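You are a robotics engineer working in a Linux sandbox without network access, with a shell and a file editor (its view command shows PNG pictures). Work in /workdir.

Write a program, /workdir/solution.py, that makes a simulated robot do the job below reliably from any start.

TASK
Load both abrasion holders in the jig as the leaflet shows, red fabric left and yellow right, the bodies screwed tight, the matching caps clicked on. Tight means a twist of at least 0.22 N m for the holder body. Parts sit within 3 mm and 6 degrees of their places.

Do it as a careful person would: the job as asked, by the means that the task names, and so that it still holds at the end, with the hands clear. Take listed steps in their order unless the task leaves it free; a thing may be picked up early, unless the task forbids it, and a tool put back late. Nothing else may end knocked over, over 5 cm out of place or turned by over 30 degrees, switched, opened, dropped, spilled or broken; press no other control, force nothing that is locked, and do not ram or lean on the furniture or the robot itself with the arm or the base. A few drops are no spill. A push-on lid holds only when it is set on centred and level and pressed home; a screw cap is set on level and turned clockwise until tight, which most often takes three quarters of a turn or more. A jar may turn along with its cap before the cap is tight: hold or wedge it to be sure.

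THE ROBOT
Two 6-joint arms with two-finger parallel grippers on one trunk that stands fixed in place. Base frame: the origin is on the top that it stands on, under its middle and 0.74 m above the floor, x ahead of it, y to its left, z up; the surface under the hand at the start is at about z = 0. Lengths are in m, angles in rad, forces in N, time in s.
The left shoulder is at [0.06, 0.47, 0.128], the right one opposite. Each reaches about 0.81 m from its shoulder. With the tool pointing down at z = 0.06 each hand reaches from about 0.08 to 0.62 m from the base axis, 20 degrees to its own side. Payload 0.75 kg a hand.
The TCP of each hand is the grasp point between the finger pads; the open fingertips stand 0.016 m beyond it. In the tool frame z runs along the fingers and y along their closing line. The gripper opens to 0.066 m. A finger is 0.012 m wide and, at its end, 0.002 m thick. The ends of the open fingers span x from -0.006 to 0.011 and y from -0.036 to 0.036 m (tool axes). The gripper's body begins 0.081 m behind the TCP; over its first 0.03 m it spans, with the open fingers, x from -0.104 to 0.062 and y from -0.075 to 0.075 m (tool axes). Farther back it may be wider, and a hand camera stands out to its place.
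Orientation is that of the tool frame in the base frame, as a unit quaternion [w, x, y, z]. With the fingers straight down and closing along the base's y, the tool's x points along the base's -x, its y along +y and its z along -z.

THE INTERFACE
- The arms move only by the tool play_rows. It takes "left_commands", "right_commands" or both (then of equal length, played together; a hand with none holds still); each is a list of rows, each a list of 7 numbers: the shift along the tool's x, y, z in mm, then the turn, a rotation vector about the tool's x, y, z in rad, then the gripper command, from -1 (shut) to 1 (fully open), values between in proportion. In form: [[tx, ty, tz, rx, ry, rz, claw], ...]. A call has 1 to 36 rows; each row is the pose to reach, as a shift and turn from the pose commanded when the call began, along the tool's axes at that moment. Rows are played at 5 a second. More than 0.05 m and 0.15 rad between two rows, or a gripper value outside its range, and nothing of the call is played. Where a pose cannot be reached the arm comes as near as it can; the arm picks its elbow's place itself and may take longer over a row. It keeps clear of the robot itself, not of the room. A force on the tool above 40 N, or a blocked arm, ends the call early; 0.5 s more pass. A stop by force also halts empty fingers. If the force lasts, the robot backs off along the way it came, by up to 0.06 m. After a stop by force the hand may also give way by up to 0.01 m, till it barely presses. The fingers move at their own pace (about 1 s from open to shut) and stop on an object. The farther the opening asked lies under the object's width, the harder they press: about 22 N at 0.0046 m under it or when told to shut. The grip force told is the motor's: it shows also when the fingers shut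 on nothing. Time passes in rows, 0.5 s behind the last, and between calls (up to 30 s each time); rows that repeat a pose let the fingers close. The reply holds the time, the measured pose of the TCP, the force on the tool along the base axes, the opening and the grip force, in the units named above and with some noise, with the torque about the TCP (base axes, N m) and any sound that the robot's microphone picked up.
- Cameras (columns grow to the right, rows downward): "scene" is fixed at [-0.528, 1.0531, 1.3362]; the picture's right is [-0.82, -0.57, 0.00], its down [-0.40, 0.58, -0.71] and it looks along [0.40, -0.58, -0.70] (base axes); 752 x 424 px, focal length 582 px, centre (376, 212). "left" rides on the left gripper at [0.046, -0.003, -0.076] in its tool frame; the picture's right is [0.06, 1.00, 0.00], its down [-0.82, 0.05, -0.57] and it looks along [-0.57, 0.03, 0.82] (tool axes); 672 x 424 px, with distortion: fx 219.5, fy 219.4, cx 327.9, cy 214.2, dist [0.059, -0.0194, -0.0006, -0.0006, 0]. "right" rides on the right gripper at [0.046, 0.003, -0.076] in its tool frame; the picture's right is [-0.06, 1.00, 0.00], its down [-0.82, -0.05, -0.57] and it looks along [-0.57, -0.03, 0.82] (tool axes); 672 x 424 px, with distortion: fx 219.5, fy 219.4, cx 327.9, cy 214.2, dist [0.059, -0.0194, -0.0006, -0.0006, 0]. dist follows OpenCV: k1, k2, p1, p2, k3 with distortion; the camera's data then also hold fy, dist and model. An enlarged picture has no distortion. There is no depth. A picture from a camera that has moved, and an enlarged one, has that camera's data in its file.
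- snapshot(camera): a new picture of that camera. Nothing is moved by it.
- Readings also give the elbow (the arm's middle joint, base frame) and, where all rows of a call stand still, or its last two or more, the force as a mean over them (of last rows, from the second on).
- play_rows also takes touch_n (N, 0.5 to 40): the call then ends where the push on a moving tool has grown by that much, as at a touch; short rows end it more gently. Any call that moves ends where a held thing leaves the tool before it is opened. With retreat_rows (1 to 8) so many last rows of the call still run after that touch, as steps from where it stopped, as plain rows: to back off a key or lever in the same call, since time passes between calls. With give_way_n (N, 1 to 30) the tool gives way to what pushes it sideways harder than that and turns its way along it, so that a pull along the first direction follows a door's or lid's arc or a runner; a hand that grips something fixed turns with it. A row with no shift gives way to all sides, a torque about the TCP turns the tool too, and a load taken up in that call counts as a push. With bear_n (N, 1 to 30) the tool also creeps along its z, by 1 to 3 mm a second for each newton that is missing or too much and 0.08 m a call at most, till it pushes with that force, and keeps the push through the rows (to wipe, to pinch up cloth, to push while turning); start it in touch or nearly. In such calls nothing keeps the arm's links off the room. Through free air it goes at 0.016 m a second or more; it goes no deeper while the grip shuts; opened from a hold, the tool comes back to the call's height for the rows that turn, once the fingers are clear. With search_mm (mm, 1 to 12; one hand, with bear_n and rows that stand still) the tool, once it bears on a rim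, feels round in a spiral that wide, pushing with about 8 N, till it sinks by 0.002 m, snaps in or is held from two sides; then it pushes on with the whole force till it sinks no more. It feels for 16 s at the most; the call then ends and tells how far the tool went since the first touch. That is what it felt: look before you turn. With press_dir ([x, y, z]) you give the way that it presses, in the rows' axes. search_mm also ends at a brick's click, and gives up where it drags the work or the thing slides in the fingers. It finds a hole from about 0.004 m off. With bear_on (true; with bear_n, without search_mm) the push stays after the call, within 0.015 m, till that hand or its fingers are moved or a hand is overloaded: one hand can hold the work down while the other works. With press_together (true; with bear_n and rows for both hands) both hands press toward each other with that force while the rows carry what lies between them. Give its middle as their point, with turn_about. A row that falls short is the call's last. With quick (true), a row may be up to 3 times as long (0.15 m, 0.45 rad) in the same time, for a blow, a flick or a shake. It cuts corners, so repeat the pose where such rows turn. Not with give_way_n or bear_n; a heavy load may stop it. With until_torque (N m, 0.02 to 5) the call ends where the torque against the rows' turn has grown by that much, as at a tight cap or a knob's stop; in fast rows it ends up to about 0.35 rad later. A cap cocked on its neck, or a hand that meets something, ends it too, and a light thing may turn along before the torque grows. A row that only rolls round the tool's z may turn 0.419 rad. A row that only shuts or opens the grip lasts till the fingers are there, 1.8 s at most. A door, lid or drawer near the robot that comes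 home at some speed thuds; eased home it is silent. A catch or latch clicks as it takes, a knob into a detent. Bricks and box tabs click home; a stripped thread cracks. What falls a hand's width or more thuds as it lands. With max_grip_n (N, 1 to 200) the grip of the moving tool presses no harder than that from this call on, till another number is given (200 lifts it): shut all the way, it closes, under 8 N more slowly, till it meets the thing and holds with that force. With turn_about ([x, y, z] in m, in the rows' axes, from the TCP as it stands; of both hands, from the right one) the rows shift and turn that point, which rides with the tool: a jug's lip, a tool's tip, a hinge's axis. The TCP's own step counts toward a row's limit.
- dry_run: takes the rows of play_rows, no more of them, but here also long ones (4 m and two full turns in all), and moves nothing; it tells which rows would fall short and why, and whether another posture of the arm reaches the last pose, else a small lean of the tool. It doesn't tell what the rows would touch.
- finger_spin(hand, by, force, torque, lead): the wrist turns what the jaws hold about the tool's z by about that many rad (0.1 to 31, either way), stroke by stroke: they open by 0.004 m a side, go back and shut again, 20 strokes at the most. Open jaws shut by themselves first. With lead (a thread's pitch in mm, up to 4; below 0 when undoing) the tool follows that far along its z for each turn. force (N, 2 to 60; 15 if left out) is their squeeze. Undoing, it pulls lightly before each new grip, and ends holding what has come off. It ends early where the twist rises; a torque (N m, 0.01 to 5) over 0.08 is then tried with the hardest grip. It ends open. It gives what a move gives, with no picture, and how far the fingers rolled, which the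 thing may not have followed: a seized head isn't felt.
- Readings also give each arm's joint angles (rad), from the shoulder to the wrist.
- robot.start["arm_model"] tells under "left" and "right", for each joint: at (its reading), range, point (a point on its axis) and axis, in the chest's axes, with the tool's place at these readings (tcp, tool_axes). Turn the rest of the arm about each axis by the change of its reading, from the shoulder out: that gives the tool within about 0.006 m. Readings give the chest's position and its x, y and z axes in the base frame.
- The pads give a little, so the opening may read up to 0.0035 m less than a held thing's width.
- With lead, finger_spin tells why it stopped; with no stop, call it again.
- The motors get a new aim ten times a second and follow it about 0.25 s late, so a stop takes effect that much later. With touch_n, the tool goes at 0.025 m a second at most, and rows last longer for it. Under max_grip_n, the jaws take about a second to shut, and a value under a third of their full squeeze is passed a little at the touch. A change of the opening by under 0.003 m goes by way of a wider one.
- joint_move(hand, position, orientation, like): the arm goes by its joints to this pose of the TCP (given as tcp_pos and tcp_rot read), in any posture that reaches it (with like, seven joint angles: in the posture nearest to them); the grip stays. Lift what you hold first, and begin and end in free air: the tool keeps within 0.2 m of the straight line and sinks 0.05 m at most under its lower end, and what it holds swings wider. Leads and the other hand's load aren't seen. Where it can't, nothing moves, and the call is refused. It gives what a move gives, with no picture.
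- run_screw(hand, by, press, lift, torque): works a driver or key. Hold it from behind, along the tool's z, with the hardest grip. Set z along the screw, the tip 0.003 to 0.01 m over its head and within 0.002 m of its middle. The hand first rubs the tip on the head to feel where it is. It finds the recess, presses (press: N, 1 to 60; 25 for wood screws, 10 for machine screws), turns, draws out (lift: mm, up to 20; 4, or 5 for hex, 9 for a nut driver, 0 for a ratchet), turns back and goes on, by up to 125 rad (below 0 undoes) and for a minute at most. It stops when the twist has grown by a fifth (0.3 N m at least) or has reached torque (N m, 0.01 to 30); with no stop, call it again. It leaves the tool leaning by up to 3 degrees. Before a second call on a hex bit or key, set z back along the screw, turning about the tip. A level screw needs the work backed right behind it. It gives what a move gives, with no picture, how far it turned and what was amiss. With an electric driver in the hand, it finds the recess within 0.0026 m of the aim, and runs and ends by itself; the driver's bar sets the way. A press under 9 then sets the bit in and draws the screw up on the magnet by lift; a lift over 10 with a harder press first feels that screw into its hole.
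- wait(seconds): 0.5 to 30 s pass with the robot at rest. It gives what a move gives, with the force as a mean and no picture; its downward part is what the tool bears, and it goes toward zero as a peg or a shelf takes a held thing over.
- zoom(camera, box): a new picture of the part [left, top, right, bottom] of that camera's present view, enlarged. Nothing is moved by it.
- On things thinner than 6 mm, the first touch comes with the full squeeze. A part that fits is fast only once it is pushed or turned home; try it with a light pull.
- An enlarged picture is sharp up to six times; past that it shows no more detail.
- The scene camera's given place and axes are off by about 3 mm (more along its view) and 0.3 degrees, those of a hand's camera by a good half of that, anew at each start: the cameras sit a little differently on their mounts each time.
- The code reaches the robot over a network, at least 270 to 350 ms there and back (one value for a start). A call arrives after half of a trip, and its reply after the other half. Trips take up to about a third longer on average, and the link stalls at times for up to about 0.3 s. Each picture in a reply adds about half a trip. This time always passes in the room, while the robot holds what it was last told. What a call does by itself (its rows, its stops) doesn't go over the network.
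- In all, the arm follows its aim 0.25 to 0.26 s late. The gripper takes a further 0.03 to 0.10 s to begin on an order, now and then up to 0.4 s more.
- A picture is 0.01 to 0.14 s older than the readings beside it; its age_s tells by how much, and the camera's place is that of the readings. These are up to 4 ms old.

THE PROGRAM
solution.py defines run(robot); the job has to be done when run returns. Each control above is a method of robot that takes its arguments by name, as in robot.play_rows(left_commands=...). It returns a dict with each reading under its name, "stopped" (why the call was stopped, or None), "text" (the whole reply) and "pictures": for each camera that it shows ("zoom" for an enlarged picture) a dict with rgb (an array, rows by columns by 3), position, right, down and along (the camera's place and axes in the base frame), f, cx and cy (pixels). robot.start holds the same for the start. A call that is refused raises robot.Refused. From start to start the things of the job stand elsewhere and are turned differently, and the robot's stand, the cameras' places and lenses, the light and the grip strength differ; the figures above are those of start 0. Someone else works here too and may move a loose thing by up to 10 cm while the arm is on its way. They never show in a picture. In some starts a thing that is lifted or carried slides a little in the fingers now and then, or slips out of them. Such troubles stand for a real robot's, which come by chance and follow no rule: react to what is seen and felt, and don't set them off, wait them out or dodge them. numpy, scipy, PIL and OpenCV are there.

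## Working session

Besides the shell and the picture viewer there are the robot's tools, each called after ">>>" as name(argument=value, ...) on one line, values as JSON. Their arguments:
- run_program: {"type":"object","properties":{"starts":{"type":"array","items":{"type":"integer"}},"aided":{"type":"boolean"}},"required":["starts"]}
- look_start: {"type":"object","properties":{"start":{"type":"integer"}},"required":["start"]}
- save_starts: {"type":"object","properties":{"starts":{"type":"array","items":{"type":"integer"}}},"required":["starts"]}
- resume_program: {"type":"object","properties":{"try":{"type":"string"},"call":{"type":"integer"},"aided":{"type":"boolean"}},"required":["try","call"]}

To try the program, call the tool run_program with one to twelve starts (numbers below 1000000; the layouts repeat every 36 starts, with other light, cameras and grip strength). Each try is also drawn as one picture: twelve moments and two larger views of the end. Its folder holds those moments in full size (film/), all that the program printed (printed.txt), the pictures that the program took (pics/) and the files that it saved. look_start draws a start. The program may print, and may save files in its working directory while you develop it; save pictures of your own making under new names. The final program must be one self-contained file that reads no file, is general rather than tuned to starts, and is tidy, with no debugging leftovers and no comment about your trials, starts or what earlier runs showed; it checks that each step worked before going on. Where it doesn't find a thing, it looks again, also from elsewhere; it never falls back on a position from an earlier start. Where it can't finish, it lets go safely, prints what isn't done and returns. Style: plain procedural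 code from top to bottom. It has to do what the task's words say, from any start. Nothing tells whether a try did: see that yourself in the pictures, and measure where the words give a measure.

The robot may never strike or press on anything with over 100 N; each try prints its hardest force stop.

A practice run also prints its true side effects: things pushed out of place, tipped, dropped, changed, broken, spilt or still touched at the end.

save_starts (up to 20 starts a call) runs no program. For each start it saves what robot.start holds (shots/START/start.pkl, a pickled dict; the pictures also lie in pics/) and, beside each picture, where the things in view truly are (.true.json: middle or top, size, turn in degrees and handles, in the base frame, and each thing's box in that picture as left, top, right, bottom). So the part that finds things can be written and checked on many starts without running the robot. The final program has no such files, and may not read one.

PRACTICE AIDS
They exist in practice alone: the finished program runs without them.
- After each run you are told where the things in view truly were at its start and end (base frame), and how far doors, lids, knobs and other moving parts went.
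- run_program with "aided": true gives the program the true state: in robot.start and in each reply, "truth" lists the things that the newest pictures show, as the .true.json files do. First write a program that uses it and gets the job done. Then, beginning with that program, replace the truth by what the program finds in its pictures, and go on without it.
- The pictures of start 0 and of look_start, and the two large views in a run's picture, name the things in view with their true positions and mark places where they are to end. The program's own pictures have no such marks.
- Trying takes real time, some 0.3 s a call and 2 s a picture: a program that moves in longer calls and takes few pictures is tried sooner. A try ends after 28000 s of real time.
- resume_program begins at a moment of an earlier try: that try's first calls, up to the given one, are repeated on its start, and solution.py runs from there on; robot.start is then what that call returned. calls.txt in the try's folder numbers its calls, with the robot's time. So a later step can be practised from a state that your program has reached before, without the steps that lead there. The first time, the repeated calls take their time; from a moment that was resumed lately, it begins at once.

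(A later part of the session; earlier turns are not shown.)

```bash
cd /workdir; cat dev/p2a.py dev/p2b.py
```

```text
# ---------------------------------------------------------------- pictures

def camera_pose(hand, q):
    p, R = true_pose(hand, q)
    return (p + R @ (hand.mount + hand.mount_shift + hand.calibration[14:17]),
            R @ turn(hand.calibration[11:14]) @ hand.mount_axes)


def look(hand, box=None):
    """A new picture of the hand's camera, or an enlarged part of it, with the camera's true pose."""
    if box is None:
        picture = hand.robot.snapshot(camera=hand.name)["pictures"][hand.name]
    else:
        picture = hand.robot.zoom(camera=hand.name, box=box)["pictures"]["zoom"]
    R = picture_axes(picture) @ hand.mount_axes.T
    hand.q = inverse(hand, picture["position"] - R @ hand.mount, R, hand.q)
    view = SimpleNamespace(rgb=picture["rgb"].astype(np.float32), q=hand.q, width=hand.width, **lens(picture))
    view.p, view.R = camera_pose(hand, view.q)
    view.tool, view.load = pose(hand), [load_pose(hand)] if hand.load else []
    LOG.append(dict(kind='pic', h=hand.name, view=dict(vars(view), rgb=cv2.imencode('.png', picture['rgb'], [cv2.IMWRITE_PNG_COMPRESSION, 1])[1]), hand={k: v for k, v in vars(hand).items() if k not in ('robot', 'views', 'reply', 'load')}, t=hand.reply['t'], truth=getattr(hand.robot, 'truth', None)))  #dbg
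    view.index = len(LOG) - 1  #dbg
    return view


def look_closely(hand, middle, size):
    """An enlarged picture of a ball of this radius round middle."""
    p, R = camera_pose(hand, hand.q)
    camera = SimpleNamespace(p=p, R=R, **hand.lens)
    whole = np.array(camera.size)
    part = whole * np.clip(2.6 * size * camera.focus[0] / ((middle - p) @ R[:, 2]) / whole[1], 1 / 3, 0.8)
    corner = np.clip(project(camera, middle) - part / 2, 0, whole - part)
    return look(hand, [int(v) for v in (*corner, *(corner + part))])


def project(view, points):
    local = (points - view.p) @ view.R
    depth = np.maximum(local[..., 2], 1e-3)
    x, y = local[..., 0] / depth, local[..., 1] / depth
    k1, k2, p1, p2 = view.dist[:4]
    r2 = np.minimum(x * x + y * y, 3.6)
    radial = 1 + k1 * r2 + k2 * r2 * r2
    return view.centre + view.focus * np.stack([x * radial + 2 * p1 * x * y + p2 * (r2 + 2 * x * x),
                                                y * radial + p1 * (r2 + 2 * y * y) + 2 * p2 * x * y], -1)


def sample(image, pixels, outside=0.0):
    """Image values at a two-dimensional array of pixel places."""
    return cv2.remap(image, (pixels - 0.5).astype(np.float32), None, cv2.INTER_LINEAR,
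                     borderMode=cv2.BORDER_CONSTANT, borderValue=(outside,) * 3)


def blueness(view):
    return view.rgb[..., 2] - 0.5 * (view.rgb[..., 0] + view.rgb[..., 1])


# ---------------------------------------------------------------- the jig as a calibration target

POCKET = 0.05                   # each pocket from the middle of the jig
PLATE_TOP = 0.008


def hexagon(apothem, yaw=0.0):
    angles = yaw + np.pi / 6 + np.arange(6) * np.pi / 3
    return np.c_[np.cos(angles), np.sin(angles)] * apothem / np.cos(np.pi / 6)


def rectangle(x0, x1, half_width):
    return np.array([[x0, -half_width], [x1, -half_width], [x1, half_width], [x0, half_width]])


def prism_outline(corners, low, high, eye, hollow=False, spacing=0.004):
    """Points, tangents and outward normals of a prism's outline as seen from eye."""
    points, tangents, normals = [], [], []
    for a, b in zip(corners, np.roll(corners, -1, 0)):
        along = unit(b - a)
        normal = np.array([along[1], -along[0]]) * (-1 if hollow else 1)
        z = low if (eye[:2] - a) @ normal > 0 else high
        count = max(3, int(np.linalg.norm(b - a) / spacing))
        for s in (np.arange(count) + 0.8) / (count + 0.6):
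            points.append([*(a + (b - a) * s), z])
            tangents.append([*along, 0])
            normals.append([*normal, 0])
    return np.array(points), np.array(tangents), np.array(normals)


def jig_edges(jig, eye):
    """Edges of the jig's blue: points, tangents and normals that lead out of the blue."""
    eye = eye - jig
    outlines = [prism_outline(rectangle(-0.05, 0.0397, 0.0947), 0.002, 0.0066, eye)]
    dark = [prism_outline(rectangle(-0.048, -0.0388, 0.05), PLATE_TOP, PLATE_TOP, eye)]
    for y in (POCKET, -POCKET):
        dark.append(prism_outline(hexagon(0.03035) + [0, y], PLATE_TOP, 0.0123, eye))
        dark.append(prism_outline(hexagon(0.0258) + [0, y], PLATE_TOP, 0.01115, eye, hollow=True))
    outlines += [(points, tangents, -normals) for points, tangents, normals in dark]
    points, tangents, normals = (np.concatenate(column) for column in zip(*outlines))
    return points + jig, tangents, normals


def edge_profiles(view, image, points, tangents, normals, width):
    """Steps of the image across edges, within width pixels: pixels, normals, offsets and steps."""
    pixels = project(view, points)
    along = unit(project(view, points + tangents * 1e-4) - pixels)
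    across = np.c_[along[:, 1], -along[:, 0]]
    across *= np.where(((project(view, points + normals * 1e-4) - pixels) * across).sum(1) < 0, -1, 1)[:, None]
    offsets = np.arange(-width - 1.5, width + 1.6, 0.5)
    places = pixels[:, None] + across[:, None] * offsets[None, :, None]
    values = sum(sample(image, places + along[:, None] * k) for k in (-1, 0, 1)) / 3
    return pixels, across, offsets[2:-2], values[:, :-4] - values[:, 4:]


def peaks(offsets, strength, preference=1.0):
    """Offset and height of the best peak in each row of strength."""
    inner = strength[:, 1:-1]
    is_peak = (inner >= strength[:, :-2]) & (inner >= strength[:, 2:])
    best = (np.where(is_peak, strength[:, 1:-1], 0) * preference).argmax(1) + 1
    rows = np.arange(len(best))
    before, at, after = strength[rows, best - 1], strength[rows, best], strength[rows, best + 1]
    shift = np.clip(0.25 * (before - after) / np.minimum(before - 2 * at + after, -1e-6), -0.25, 0.25)
    return offsets[best] + shift, np.where(is_peak[rows, best - 1], at, 0)


def robust_fit(residuals, spread, start, scale, rounds=4):
    """Minimise outlier-proof residuals (pixels) under a prior of this spread about zero."""
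    x = start.copy()
    steps = np.minimum(spread, 1e-3) * 0.01
    for _ in range(rounds):
        r = residuals(x)
        slope = np.stack([(residuals(x + np.eye(len(x))[i] * steps[i]) - r) / steps[i] for i in range(len(x))], 1)
        weights = 1 / (1 + (r / scale) ** 2) / max(scale, 0.6) ** 2
        information = slope.T @ (slope * weights[:, None])
        x = x - np.linalg.solve(information + np.diag(spread ** -2.0), slope.T @ (weights * r) + x / spread ** 2)
    return x, residuals(x), information


def shifted(view, x):
    return SimpleNamespace(**dict(vars(view), p=view.p + x[:3], R=turn(x[3:]) @ view.R))


def in_picture(view, pixels, border=4):
    height, width = view.rgb.shape[:2]
    return (pixels > border).all(-1) & (pixels < [width - border, height - border]).all(-1)


# Outline of a finger as its camera sees it, and three of its edges with their outward normals;
# in millimetres along the tool's axes, y counted from the pad.
FINGER_OUTLINE = np.array([[10.5, 0, 15.3], [21.5, 18.2, -38.7], [28.3, 22.7, -48.2], [26.7, 26.8, -53.4],
                           [23.8, 26.5, -57.8], [19.9, 26, -60.1], [12, 36, -64], [-18, 40, -70],
                           [-18.4, 7.7, -66], [-31.5, 9, -52], [-1.5, 0, 15.3]])
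FINGER_EDGES = np.array([[[10.52, -0.07, 15.28], [-1.48, -0.07, 15.28], [0, -1, 0]],
                         [[-1.48, -0.07, 15.28], [-17.94, 4.55, -30], [0, -1, 0]],
                         [[7.99, 3.07, 15.28], [12.7, 9.93, -5], [1, 0, 0]]])


def finger_points(view, points, side):
    p, R = view.tool
    return p + (points / 1000 + [0, view.width / 2, 0]) * [1, side, 1] @ R.T


def finger_mask(view, margin=4):
    """Where the fingers hide the view."""
    mask = np.zeros(view.rgb.shape[:2], np.float32)
    outline = np.concatenate([np.linspace(a, b, 6) for a, b in zip(FINGER_OUTLINE, np.roll(FINGER_OUTLINE, -1, 0))])
    for side in (1, -1):
        polygon = [np.clip(project(view, finger_points(view, outline, side)), -9000, 9000).astype(np.int32)]
        cv2.fillPoly(mask, polygon, 1)
        cv2.polylines(mask, polygon, True, 1, int(2 * margin * view.focus[0] / 220) + 1)
    return mask


def calibrate_mount(hand, view):
    """Find where the camera truly sits on the hand, from the edges of its open fingers."""
    view = SimpleNamespace(**dict(vars(view), p=hand.mount, R=hand.mount_axes, tool=(np.zeros(3), np.eye(3))))
    shares = np.linspace(0.2, 0.85, 14)[:, None]
    points = np.concatenate([a + (b - a) * shares for a, b, _ in FINGER_EDGES])
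    points = np.concatenate([finger_points(view, points, side) for side in (1, -1)])
    tangents, normals = (np.repeat(np.concatenate([v, v * [1, -1, 1]]), len(shares), 0)
                         for v in (unit(FINGER_EDGES[:, 1] - FINGER_EDGES[:, 0]), FINGER_EDGES[:, 2]))
    x, spread = np.zeros(6), np.array([0.003] * 3 + [1e-5] * 3)
    for width in (12, 8, 5, 3, 2):
        pixels, across, offsets, steps = edge_profiles(shifted(view, x), view.rgb.max(2), points, tangents, normals, width)
        offset, strength = peaks(offsets, -steps)
        good = strength > 15
        found = (pixels + across * offset[:, None])[good]
        x, r, _ = robust_fit(lambda x: ((project(shifted(view, x), points[good]) - found) * across[good]).sum(1),
                             spread, x, max(0.3, width / 5))
    note('   mount', hand.name, x[:3] * 1000, good.mean(), np.median(np.abs(r)))  #dbg
    if (np.abs(r) < 0.6).sum() < 0.7 * len(points):
        return False
    hand.mount_shift = x[:3]
    return True


def fit_jig(view, jig, widths, spread, start=np.zeros(6), covered=0):
    """The camera's pose that makes the jig's edges fit, and how well that is known; None if they do not."""
    blue, hidden = blueness(view), finger_mask(view) + covered
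    x = start
    for width in widths:
        moved = shifted(view, x)
        points, tangents, normals = jig_edges(jig, moved.p)
        pixels, across, offsets, steps = edge_profiles(moved, blue, points, tangents, normals, width)
        offset, strength = peaks(offsets, steps)
        free = in_picture(view, pixels) & (sample(hidden, pixels[None])[0] < 0.1)
        good = free & (strength > 0.25 * np.percentile(blue, 99.7))
        if good.sum() < 40:
            return None
        found = (pixels + across * offset[:, None])[good]
        x, r, information = robust_fit(lambda x: ((project(shifted(view, x), points[good]) - found) * across[good]).sum(1),
                                       spread, x, max(0.35, width / 5))
    share = (np.abs(r) < 0.7).sum() / free.sum()
    note('   jig fit', view.index, x[:3] * 1000, np.degrees(x[3:]), good.sum(), share, np.median(np.abs(r)))  #dbg
    if share < 0.55:
        return None
    moved = shifted(view, x)
    return SimpleNamespace(q=view.q, p=moved.p, R=moved.R, information=information)


def rough_jig_fit(view, jig):
    """Fit the jig in a picture whose pose may be some degrees and centimetres off."""
    blue = np.clip(blueness(view) / 60, -0.3, 1) * (1 - finger_mask(view))
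    inside = jig + [[x, y, PLATE_TOP] for x in np.linspace(-0.046, 0.035, 7) for y in np.linspace(-0.09, 0.09, 13)]
    around = jig + np.array([[x, y, 0] for x in (-0.058, 0.048) for y in np.linspace(-0.1, 0.1, 20)]
                            + [[x, y, 0] for y in (-0.103, 0.103) for x in np.linspace(-0.05, 0.04, 10)])

    def score(x):
        moved = shifted(view, x)
        return (sample(blue, project(moved, inside)[None]).mean()
                - np.maximum(sample(blue, project(moved, around)[None]), 0).mean())

    slides = np.arange(-0.06, 0.061, 0.01)
    x = max((np.array([a, b, 0, 0, 0, 0.0]) for a in slides for b in slides), key=score)
    for size in (2, 2, 1, 1, 1, 0.5, 0.5):
        for axis, step in enumerate((0.003, 0.003, 0.005, 0.02, 0.02, 0.02)):
            change = np.eye(6)[axis] * step * size
            if axis >= 3:
                change[:3] = np.cross(change[3:], view.p + x[:3] - jig)
            x = max((x + change * k for k in (0, -1, 1, -2, 2)), key=score)
    return fit_jig(view, jig, (8, 8, 5, 3, 2, 2), np.array([0.05] * 3 + [0.1] * 3), x)


def recalibrate(hand):
    """Fit the arm's calibration to all its views of the jig."""
    for _ in range(4):
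        matrix = np.diag(CALIBRATION_SPREAD ** -2.0)
        vector = -matrix @ hand.calibration
        for seen in hand.views:
            tcp, tool, jacobian, _ = forward(hand, seen.q + joint_errors(hand, seen.q))
            p, R = camera_pose(hand, seen.q)
            slope = np.zeros((6, len(vector)))
            slope[:3, :6] = jacobian[:3] + np.cross(jacobian[3:].T, tool @ hand.mount).T
            slope[3:, :6] = jacobian[3:]
            slope[:, 6:8] = slope[:, 1:3] * (np.array(levers(hand, seen.q)) - [0.45, 0.28])
            slope[:3, 8:11], slope[3:, 11:14], slope[:3, 14:17] = np.eye(3), tool, tool
            miss = np.r_[seen.p - p + hand.trim, turn_vector(seen.R @ R.T)]
            weight = np.linalg.inv(np.linalg.inv(seen.information) + np.diag([0.0002] * 3 + [0.001] * 3) ** 2)
            weight = weight / np.sqrt(1 + miss @ weight @ miss / 30)
            matrix += slope.T @ weight @ slope
            vector += slope.T @ weight @ miss
        hand.calibration = hand.calibration + np.linalg.solve(matrix, vector)
    note('   cal', hand.name, hand.calibration * 1000)  #dbg


def ground_map(view, image, z, area, cell):
    """The picture drawn on the level z; rows run along x and columns along y."""
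    x, y = np.meshgrid(np.arange(area[0], area[1], cell), np.arange(area[2], area[3], cell), indexing="ij")
    return sample(image, project(view, np.stack([x, y, np.full_like(x, z)], -1)))


def spot_jig(view):
    """Middle of a blue patch of the jig's size, or None."""
    area, cell = (0.05, 0.55, -0.35, 0.35), 0.003
    blue = ground_map(view, (blueness(view) > 35).astype(np.float32), PLATE_TOP, area, cell)
    score = 2 * cv2.boxFilter(blue, -1, (61, 29), normalize=False) - cv2.boxFilter(blue, -1, (81, 49), normalize=False)
    row, column = np.unravel_index(score.argmax(), score.shape)
    if score[row, column] < 0.45 * 61 * 29:
        return None
    return np.array([area[0] + row * cell + 0.005, area[2] + column * cell, 0.0])


# ---------------------------------------------------------------- the parts in pictures

# Half section of each kind of part as (radius, height) in millimetres. The nut's base is a hexagon.
SECTIONS = {kind: np.array(corners) / 1000 for kind, corners in {
    "nut": [(14.1, 0), (25, 0), (25, 7.5), (21.8, 7.5), (21.8, 13.4), (20.6, 14), (19.5, 12.9), (19.5, 2.5), (14.1, 2.5)],
    "fabric": [(0, 0), (19, 0), (19, 2), (0, 2)],
    "foam": [(0, 0), (19, 0), (19, 4), (0, 4)],
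    "insert": [(0, 0.4), (19, 0.4), (19, 5.2), (18.2, 6), (6, 6), (6, 16.6), (4.5, 18.2), (0, 18.2)],
    "body": [(5.3, 0.5), (25.9, 0.5), (25.9, 16.2), (11, 16.7), (11, 40.8), (6.5, 41), (5.3, 39.8)],
    "spindle": [(0, 0), (5, 0), (5, 50), (9, 50), (9, 53.3), (5, 53.5), (5, 90.7), (3.7, 92), (0, 92)],
    "weight": [(5.4, 0.3), (26, 0.3), (26, 23), (25, 24), (6.3, 24), (5.4, 23)],
    "cap": [(0, 0), (9, 0), (9, 14.6), (7.5, 16), (0, 16)],
}.items()}
RASTERS = {kind: cv2.erode(cv2.fillPoly(np.zeros((960, 280), np.float32), [np.int32(section * 1e4 + [0, 5])], 1),
                           np.ones((5, 5))) for kind, section in SECTIONS.items()}


def radius(kind):
    return 0.029 if kind == "nut" else SECTIONS[kind][:, 0].max()


def height(kind):
    return SECTIONS[kind][:, 1].max()


def placed(kind, p, R=np.eye(3)):
    """A part with the middle of its foot at p."""
    return SimpleNamespace(kind=kind, p=np.array(p, float), R=R)


def is_inside(solid, points):
    local = (points - solid.p) @ solid.R
    r = np.hypot(local[..., 0], local[..., 1])
    if solid.kind == "nut":
        flats = np.abs(local[..., :2] @ np.array([[1, 0.5, -0.5], [0, 0.866, 0.866]])).max(-1)
        r = np.where(r > 0.023, np.maximum(flats, 0.023), r)
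    return sample(RASTERS[solid.kind], np.stack([r * 1e4 + 0.5, local[..., 2] * 1e4 + 5.5], -1)) > 0.5


def is_hidden(points, eye, solids):
    rays = points[:, None] + unit(eye - points)[:, None] * (0.0006 + 0.11 * np.linspace(0, 1, 90) ** 1.7)[:, None]
    return np.any([is_inside(solid, rays).any(1) for solid in solids], 0)


def part_edges(part, eye, others=()):
    """The edges of a part that show from eye: points and tangents in the part's own frame."""
    section, local = SECTIONS[part.kind], (eye - part.p) @ part.R
    points, tangents = [], []

    def add_line(a, b):
        count = max(2, int(np.linalg.norm(b - a) / 0.002))
        points.append(a + (b - a) * ((np.arange(count) + 0.8) / (count + 0.6))[:, None])
        tangents.append(np.tile(unit(b - a), (count, 1)))

    for (r, z), (next_r, next_z) in zip(section, np.roll(section, -1, 0)):
        if part.kind == "nut" and r == 0.025:
            corners = np.c_[hexagon(r), np.full(6, z)]
            for a, b in zip(corners, np.roll(corners, -1, 0)):
                add_line(a, b)
        elif r > 0:
            angles = np.linspace(0, 2 * np.pi, max(20, int(r * 2200)), endpoint=False)
            points.append(np.c_[r * np.cos(angles), r * np.sin(angles), np.full_like(angles, z)])
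            tangents.append(np.c_[-np.sin(angles), np.cos(angles), 0 * angles])
            if next_r == r and next_z > z + 0.005 and np.hypot(*local[:2]) > r:
                for sign in (1, -1):
                    angle = np.arctan2(local[1], local[0]) + sign * np.arccos(r / np.hypot(*local[:2]))
                    add_line(*np.array([[r * np.cos(angle), r * np.sin(angle), level] for level in (z, next_z)]))
    points, tangents = np.concatenate(points), np.concatenate(tangents)
    shown = ~is_hidden(part.p + points @ part.R.T, eye, [part, *others])
    return points[shown], tangents[shown]


def prepare(view):
    """Add to a view what the fits need: its tones, what the fingers hide, and its colours against the mat's."""
    if hasattr(view, "tones"):
        return
    view.tones = cv2.GaussianBlur(np.log(view.rgb + 15), (0, 0), 0.7)
    view.hidden = finger_mask(view)
    light = view.tones[..., 1]
    red, blue = view.tones[..., 0] - light, view.tones[..., 2] - light
    mat = (view.hidden == 0) & (red < -0.09) & (blue < -0.01)
    if mat.sum() < 500:
        mat = view.hidden == 0
    light, red, blue = (channel - np.median(channel[mat][::7]) for channel in (light, red, blue))

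    def ramp(values, zero, one):
        return np.clip((values - zero) / (one - zero), 0, 1)

    grey = ramp(red, 0.06, 0.13) * ramp(red, 0.5, 0.4) * ramp(blue, -0.18, -0.08) * ramp(blue, 0.4, 0.3)
    view.colours = {"red": ramp(red, 0.45, 0.7),
                    "yellow": ramp(blue, -0.08, -0.2) * ramp(red, 0.04, 0.12) * ramp(red, 0.75, 0.6),
                    "pale": grey * ramp(light, -0.5, -0.25),
                    "black": np.maximum(grey * ramp(light, 0.5, 0.0), ramp(light, -0.4, -0.7) * ramp(red, 0.5, 0.4))}


def free_edges(view, part, others, floor):
    """The part's edges that show in the view: points in the part's frame, and tangents in the world."""
    points, tangents = part_edges(part, view.p, others)
    world = part.p + points @ part.R.T
    pixels = project(view, world)
    free = in_picture(view, pixels) & (world[:, 2] > floor)
    if free.any():
        free &= sample(view.hidden, pixels[None])[0] < 0.1
    if free.sum() < 15:
        raise Trouble("a part is out of sight")
    return points[free], tangents[free] @ part.R.T


def pixels_per_metre(view, part):
    return view.focus[0] / max((part.p + part.R[:, 2] * height(part.kind) / 2 - view.p) @ view.R[:, 2], 0.05)


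def support(view, part, others=(), floor=-1.0):
    """How well the picture bears out a part at this pose, from 0 to 1."""
    prepare(view)
    try:
        points, tangents = free_edges(view, part, others, floor)
    except Trouble:
        return 0.0
    leeway = max(0.5, np.round(0.0005 * pixels_per_metre(view, part)) / 2)
    offsets, steps = edge_profiles(view, view.tones, part.p + points @ part.R.T, tangents, tangents, 3 * leeway + 0.5)[2:]
    strength = np.linalg.norm(steps, axis=2)
    on_edge = strength[:, np.abs(offsets) <= leeway].max(1)
    return np.mean(np.minimum(on_edge / 0.25, 1) * (on_edge / (strength.max(1) + 1e-6)) ** 2)


def fit_part(view, part, spread, search, others=(), axes=np.eye(3), pivot=None, floor=-1.0):
    """Fit a part's edges to the picture, starting from its pose. The result also holds its support.

    spread is how far it may have shifted along, and turned about, the columns of axes; the first two
    shifts are searched as far as search. What lies under the level floor is taken to be hidden.
    """
    prepare(view)
    pivot = part.p if pivot is None else pivot
    spread = np.maximum(spread, 1e-6)

    def moved(x):
        R = turn(axes @ x[3:])
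        return placed(part.kind, pivot + R @ (part.p - pivot) + axes @ x[:3], R @ part.R)

    def profiles(x, width):
        start = moved(x)
        points, tangents = free_edges(view, start, others, floor)
        pixels, across, offsets, steps = edge_profiles(view, view.tones, start.p + points @ start.R.T,
                                                       tangents, tangents, width)

        def shifts(x):
            at = moved(x)
            return ((project(view, at.p + points @ at.R.T) - pixels) * across).sum(1)

        return offsets, np.linalg.norm(steps, axis=2), shifts

    x = np.zeros(6)
    scale = pixels_per_metre(view, part)
    try:
        for reach in (search, search / 3):
            offsets, strength, shifts = profiles(x, int(np.clip(1.8 * reach * scale, 3, 90)))
            slope = np.stack([shifts(x + 1e-4 * np.eye(6)[i]) / 1e-4 for i in (0, 1)])
            strength = cv2.GaussianBlur(np.minimum(strength, 0.35), (0, 1), max(0.5, reach * scale / 7))
            grid = np.stack(np.meshgrid(*[np.linspace(-reach, reach, 29)] * 2), -1).reshape(-1, 2)
            columns = np.clip(np.rint((grid @ slope - offsets[0]) * 2).astype(int), 0, len(offsets) - 1)
            scores = strength[np.arange(len(strength)), columns].mean(1)
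            x[:2] += grid[(scores * (1 - 0.02 * (((x[:2] + grid) / spread[:2]) ** 2).sum(1))).argmax()]
        for width in (0.0009, 0.0006, 0.0004):
            width = max(1.5, np.round(width * scale * 2) / 2)
            offsets, strength, shifts = profiles(x, width)
            offset, peak = peaks(offsets, strength, np.exp(-(offsets[1:-1] / width) ** 2))
            x = robust_fit(lambda x: (shifts(x) - offset)[peak > 0.07], spread, x, width / 3, 2)[0]
    except Trouble:
        x = np.zeros(6)
    fitted = moved(x)
    fitted.support = support(view, fitted, others, floor)
    fitted.x = x  #dbg
    if view.index >= 0: LOG[view.index].setdefault('fits', []).append(dict(start=placed(part.kind, part.p, part.R), fit=fitted, pose=(view.p, view.R), tool=view.tool, args=(spread, search, [placed(o.kind, o.p, o.R) for o in others], axes, pivot, floor)))  #dbg
    return fitted
```

```bash
cd /workdir; cat dev/p2c.py dev/off.py dev/show.py; ls runs | tail -20
```

```text
# ---------------------------------------------------------------- finding things

TABLE = (-0.08, 0.62, -0.6, 0.6)            # the part of the table that is searched: x from, to, y from, to
RACK = 0.10                                 # the rack behind the middle of the jig
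RACK_TOP = 0.005
PEDESTALS = (0.165, 0.095, -0.095, -0.165)  # along the rack
PEDESTAL_RADIUS, PEDESTAL_TOP = 0.012, 0.019
SOCKETS = (0.026, -0.026)
LEAFLET = np.array([0.21, 0.12, 0.27])      # half its width, how far its top leans back, its height
# What each thing looks like from above: kind, colour, level of its widest face, and the rings
# (from radius, to radius) that do and do not show that colour.
LOOKS = {
    "nut": ("nut", "yellow", 0.007, (0.016, 0.023), [(0, 0.007), (0.034, 0.04)]),
    "red fabric": ("fabric", "red", 0.002, (0, 0.016), [(0.023, 0.028)]),
    "yellow fabric": ("fabric", "yellow", 0.002, (0, 0.016), [(0.023, 0.028)]),
    "foam": ("foam", "pale", 0.004, (0, 0.016), [(0.023, 0.028)]),
    "insert": ("insert", "pale", 0.006, (0.007, 0.016), [(0.022, 0.026)]),
    "body": ("body", "black", 0.015, (0.013, 0.024), [(0.032, 0.038)]),
    "weight": ("weight", "pale", 0.024, (0.017, 0.024), [(0.03, 0.035)]),
    "red cap": ("cap", "red", 0.011, (0, 0.007), [(0.014, 0.018)]),
    "yellow cap": ("cap", "yellow", 0.011, (0, 0.007), [(0.014, 0.018)]),
}


def ring_kernel(ring, cell):
    steps = np.arange(-int(ring[1] / cell), int(ring[1] / cell) + 1) * cell
    distance = np.hypot(*np.meshgrid(steps, steps))
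    kernel = ((distance >= ring[0]) & (distance <= ring[1])).astype(np.float32)
    return kernel / kernel.sum()


def leaflet_points(leaflet, across, up):
    """Points of the leaflet's face; across runs from -1 to 1 and up from 0 to 1."""
    x, y, yaw = leaflet
    local = np.stack(np.broadcast_arrays(up * LEAFLET[1], across * LEAFLET[0], up * LEAFLET[2]), -1)
    return [x, y, 0] + local @ turn(UP * yaw).T


def find_leaflet(views, jig):
    """Middle and heading of the leaflet's foot: a long pale edge behind the rack. None if there is none."""
    area, cell = (jig[0] + RACK - 0.1, 0.8, -0.5, 0.5), 0.004
    pale = seen = 1e-6
    for view in views:
        prepare(view)
        pale = pale + ground_map(view, view.colours["pale"] * (1 - view.hidden), 0, area, cell)
        seen = seen + ground_map(view, 1 - view.hidden, 0, area, cell)
    pale = (pale / seen - 0.5) * (seen > 0.5)
    length = int(2 * LEAFLET[0] / cell)
    kernel = np.zeros((9, length + 12), np.float32)
    kernel[:4], kernel[5:, 6:-6], kernel[5:7, :4], kernel[5:7, -4:] = -1, 1, -4, -4
    best = (0.45, None)
    for yaw in np.arange(-0.45, 0.46, 0.015):
        spin = cv2.getRotationMatrix2D((pale.shape[1] / 2, pale.shape[0] / 2), np.degrees(yaw), 1)
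        score = cv2.filter2D(cv2.warpAffine(pale, spin, pale.shape[::-1], flags=cv2.INTER_LINEAR | cv2.WARP_INVERSE_MAP),
                             -1, kernel / np.abs(kernel).sum() * 2)
        row, column = np.unravel_index(score.argmax(), score.shape)
        if score[row, column] > best[0]:
            y, x = spin @ [column, row, 1] * cell
            best = (score[row, column], np.array([area[0] + x, area[2] + y, yaw]))
    note('   leaflet', best[0], best[1] * 1000 if best[1] is not None else None)  #dbg
    return best[1]


def cover(view, shapes):
    """Where these shapes, each given by its corners, hide the view."""
    mask = np.zeros(view.rgb.shape[:2], np.float32)
    for shape in shapes:
        local = (shape - view.p) @ view.R
        shape = shape[local[:, 2] > 0.3 * np.linalg.norm(local, axis=1)]
        if len(shape) > 2:
            cv2.fillConvexPoly(mask, cv2.convexHull(project(view, shape).astype(np.int32)), 1)
    return mask


def tiers(part):
    """A part as a stack of cylinders: radius and height of each."""
    section = SECTIONS[part.kind]
    return [(radius(part.kind) if r == section[:, 0].max() else r, section[section[:, 0] >= r, 1].max())
            for r in np.unique(section[section[:, 0] > 0.004, 0])]


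def part_shapes(parts):
    angles = np.linspace(0, 2 * np.pi, 16, endpoint=False)
    return [part.p + np.concatenate([np.c_[r * np.cos(angles), r * np.sin(angles), np.full(16, z)] for z in (0, up)]) @ part.R.T
            for part in parts for r, up in tiers(part)]


def open_mat(job, view):
    """Where the view is not hidden by the fingers and their load, the leaflet or the parts in the jig and rack."""
    shapes = part_shapes([part for part in job.parts if part.place in ("jig", "rack")] + view.load)
    if job.leaflet is not None:
        across, up = np.meshgrid(np.linspace(-1.02, 1.02, 12), np.linspace(0, 1.05, 8))
        shapes.append(leaflet_points(job.leaflet, across, up).reshape(-1, 3))
    return (1 - view.hidden) * (1 - cover(view, shapes))


def is_on_mat(job, p, r):
    """Whether a thing of radius r can lie on the mat there."""
    x, y = p[:2] - job.jig[:2]
    gaps = [np.hypot(max(abs(x + 0.005) - 0.045, 0), max(abs(y) - 0.095, 0)),
            np.hypot(max(abs(x) - 0.011, 0), max(abs(y) - 0.118, 0)),
            np.hypot(max(abs(x - RACK) - 0.02, 0), max(abs(y) - 0.185, 0)),
            np.linalg.norm(p[:2] - trunk(job)) - 0.05]
    gaps += [np.linalg.norm(p[:2] - shoulder(hand)) - 0.095 for hand in job.hands]
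    return min(gaps) > 0.6 * r


def sightings(job, view, names, middle, reach):
    """Things round middle that look like one of these names and stand on the mat, each with a score."""
    prepare(view)
    mask, cell, found = open_mat(job, view), 0.002, []
    area = (max(TABLE[0], middle[0] - reach), min(TABLE[1], middle[0] + reach),
            max(TABLE[2], middle[1] - reach), min(TABLE[3], middle[1] + reach))
    for name in names:
        kind, colour, level, inside, outsides = LOOKS[name]
        shown = ground_map(view, np.dstack([view.colours[colour] * mask, mask]), level, area, cell)
        score, free = cv2.filter2D(shown, -1, ring_kernel(inside, cell)).transpose(2, 0, 1)
        for ring in outsides:
            share, known = cv2.filter2D(shown, -1, ring_kernel(ring, cell)).transpose(2, 0, 1)
            score = score - share - 0.5 * np.maximum(1 - known - 0.2, 0)
        score = cv2.GaussianBlur(score * (free > 0.85), (0, 0), 1.0)
        for _ in range(8):
            row, column = np.unravel_index(score.argmax(), score.shape)
            likeness, p = score[row, column], np.array([area[0] + row * cell, area[2] + column * cell, 0])
            if likeness < 0.4:
                break
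            cv2.circle(score, (int(column), int(row)), 12, 0, -1)
            if is_on_mat(job, p, radius(kind)):
                seen = fit_standing(view, placed(kind, p), 0.005)
                seen.name, seen.place, seen.score = name, "mat", likeness + 1.5 * seen.support - 1.3
                seen.likeness = likeness  #dbg
                found.append(seen)
    return found


def fit_standing(view, part, search):
    """Fit a part that stands upright on a known level."""
    spread = np.array([0.01, 0.01, 0.001, 0, 0, 0.2 if part.kind == "nut" else 0])
    turns = np.arange(3) * np.pi / 9 if part.kind == "nut" else [0.0]
    return max((fit_part(view, placed(part.kind, part.p, turn(UP * yaw)), spread, search) for yaw in turns),
               key=lambda fitted: fitted.support)


def tally(found, wanted):
    """The parts that the sightings bear out best: as many of each name as are wanted, and none in another's room."""
    def gap(a, b):
        return np.linalg.norm((a.p - b.p)[:2])

    found, parts = [seen for seen in found if seen.score > 0], []
    for seen in found:
        seen.votes = sum(other.score for other in found if other.name == seen.name and gap(seen, other) < 0.01)
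    # An insert also passes for a foam disc, so these are given out last.
    for seen in sorted(found, key=lambda seen: (seen.name == "foam", -seen.votes - seen.score)):
        if seen.votes > 0.45 and sum(part.name == seen.name for part in parts) < wanted.count(seen.name) \
                and all(gap(seen, part) > 0.8 * (radius(seen.kind) + radius(part.kind)) for part in parts):
            parts.append(seen)
    return parts


def disc_poses():
    """The ways a disc can lie on its pedestal or lean against it: its foot from the pedestal's, and its axes."""
    steps = np.arange(-0.012, 0.0121, 0.002)
    poses = [([x, y, PEDESTAL_TOP], np.eye(3)) for x in steps for y in steps if np.hypot(x, y) < 0.0125]
    for angle in np.arange(0, 2 * np.pi, np.pi / 18):
        outward = np.array([np.cos(angle), np.sin(angle), 0])
        for tilt in np.radians(np.arange(23, 64, 4)):
            for ground in (RACK_TOP, 0.0):
                edge = outward * (PEDESTAL_RADIUS + (PEDESTAL_TOP - ground) / np.tan(tilt)) + UP * ground
                R = turn(np.cross(UP, outward) * tilt)
                if (abs(edge[0]) < 0.02) == (ground > 0):
                    poses.append((edge - R @ outward * radius("fabric"), R))
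    return np.array([p for p, _ in poses]), np.array([R for _, R in poses])


DISC_FEET, DISC_AXES = disc_poses()


def disc_on_rack(views, name, pedestal):
    """The pose at this pedestal that best matches the disc's colour in the views, with a score."""
    kind, colour = LOOKS[name][:2]
    angles = np.linspace(0, 2 * np.pi, 16, endpoint=False)
    rings = np.concatenate([np.c_[r * np.cos(angles), r * np.sin(angles), np.full(16, z * height(kind))]
                            for r, z in ((0.009, 1), (0.017, 1), (0.022, 0.5))])
    points = pedestal + DISC_FEET[:, None] + rings @ DISC_AXES.transpose(0, 2, 1)
    shown = free = 0.0
    for view in views:
        prepare(view)
        near = (0.2 / np.linalg.norm(pedestal - view.p)) ** 2
        pixels = project(view, points)
        shown = shown + near * sample(view.colours[colour] * (1 - view.hidden), pixels)
        free = free + near * sample(1 - view.hidden, pixels)
    share = shown / (free + 0.02)
    scores = share[:, :32].mean(1) - share[:, 32:].mean(1)
    disc = placed(kind, pedestal + DISC_FEET[scores.argmax()], DISC_AXES[scores.argmax()])
    disc.name, disc.place, disc.score, disc.pedestal = name, "rack", scores.max(), pedestal
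    return disc


def rack_parts(job, views, wanted):
    """The wanted discs and spindles that the views show in the rack."""
    parts, names = [], {name for name in wanted if name.endswith(("fabric", "foam"))}
    for y in PEDESTALS if names else ():
        disc = max((disc_on_rack(views, name, job.jig + [RACK, y, 0]) for name in names), key=lambda disc: disc.score)
        note('   disc', disc.name, disc.score, (disc.p - disc.pedestal) * 1000, disc.R[:, 2])  #dbg
        if disc.score > 0.4:
            parts.append(disc)
    for y in SOCKETS if "spindle" in wanted else ():
        spindle = placed("spindle", job.jig + [RACK, y, RACK_TOP])
        spindle.name, spindle.place = "spindle", "rack"
        spread = np.array([0.002, 0.002, 0, 0, 0, 0])
        if any(fit_part(view, spindle, spread, 0.002, floor=0.03).support > 0.6 for view in views):
            parts.append(spindle)
    return parts


def trunk(job):
    return np.mean([hand.calibration[8:10] for hand in job.hands], 0)
"""offline helpers"""
import os; os.environ['OMP_NUM_THREADS']='1'; os.environ['OPENBLAS_NUM_THREADS']='1'
import sys,glob,json
from ld import *
import types
def lib(*files):
    m=types.ModuleType('sol'); src=''.join(open('/workdir/dev/'+f).read() for f in files); open('/tmp/sol_dev.py','w').write(src)
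    exec(compile(src,'/tmp/sol_dev.py','exec'),m.__dict__); return m
from types import SimpleNamespace as NS
def getview(e):
    import cv2
    v=NS(**e['view']); v.rgb=(v.rgb if v.rgb.ndim==3 else cv2.imdecode(v.rgb,1)).astype('f4'); v.index=-1; h=NS(**e['hand']); h.views=[]; return v,h
def truth(s):
    T={}
    for f in glob.glob(f'/workdir/shots/{s}/pics/*.true.json'):
        for t in json.load(open(f))['things']: T[(t['name'],tuple(t['centre']))]=t
    return list(T.values())
def overlay(S,v,parts,k=2,size=330,gamma=.6,others=()):
    import cv2
    im=(255*(v.rgb/255)**gamma).astype('u1'); im=cv2.resize(im,None,fx=k,fy=k,interpolation=cv2.INTER_CUBIC)
    for part,col in zip(parts,[(255,0,0),(0,255,255),(255,0,255),(0,0,255)]*5):
        P,_=S.part_edges(part,v.p,others); U=S.project(v,part.p+P@part.R.T)*k
        for q in U: cv2.circle(im,(int(q[0]),int(q[1])),1,col,-1)
    x,y=(S.project(v,parts[0].p+parts[0].R[:,2]*S.height(parts[0].kind)/2)*k).astype(int)
    if size is None: return im
    x=int(np.clip(x,size,im.shape[1]-size)); y=int(np.clip(y,size,max(size,im.shape[0]-size)))
    return im[y-size:y+size,x-size:x+size]
"""show.py RUN idx... [full]: pictures with the fits made in them (start pose red, fit cyan; last two fits)"""
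from off import *
import cv2
S=lib('p1.py','p2a.py','p2b.py')
L=load(sys.argv[1])['log']; ims=[]
sel=sys.argv[2:]; full='full' in sel; plain='plain' in sel
for i in [int(a) for a in sel if a.isdigit()]:
    e=L[i]; v,h=getview(e); fits=[] if plain else e.get('fits',[])
    im=(255*(v.rgb/255)**.8).astype('u1'); k=1 if full else 2
    im=cv2.resize(im,None,fx=k,fy=k,interpolation=cv2.INTER_CUBIC); c=np.array(im.shape[1::-1])/2
    if fits:
        f=max(fits[:3],key=lambda f:f['fit'].support) if not full else None
        for f in ([f] if f else fits):
            v.p,v.R=f['pose']; part=f['fit']; P,_=S.part_edges(part,v.p,f['args'][2]); W=part.p+P@part.R.T; U=S.project(v,W[W[:,2]>f['args'][5]])*k
            for q in U: cv2.circle(im,(int(q[0]),int(q[1])),k-1,(0,255,255),-1)
            if len(U): c=U.mean(0)
    if not full:
        if v.focus[0]>240: im=cv2.resize(im,None,fx=480/im.shape[0],fy=480/im.shape[0],interpolation=cv2.INTER_AREA); c=np.array(im.shape[1::-1])/2
        x=int(np.clip(c[0],240,im.shape[1]-240)); y=int(np.clip(c[1],240,im.shape[0]-240)); im=im[y-240:y+240,x-240:x+240]
    im=np.ascontiguousarray(im); cv2.putText(im,str(i),(5,25),0,.9,(255,255,0),2); ims.append(im)
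sheet(ims,min(len(ims),2 if full else 4),scale=1 if full else .8)
007_start12
007_start17
007_start3
007_start8
008_start0
009_start0
010_start0
011_start0
012_start0
013_start0
014_start1
014_start11
015_start0
015_start12
015_start14
015_start17
015_start2
015_start3
015_start4
015_start7
```

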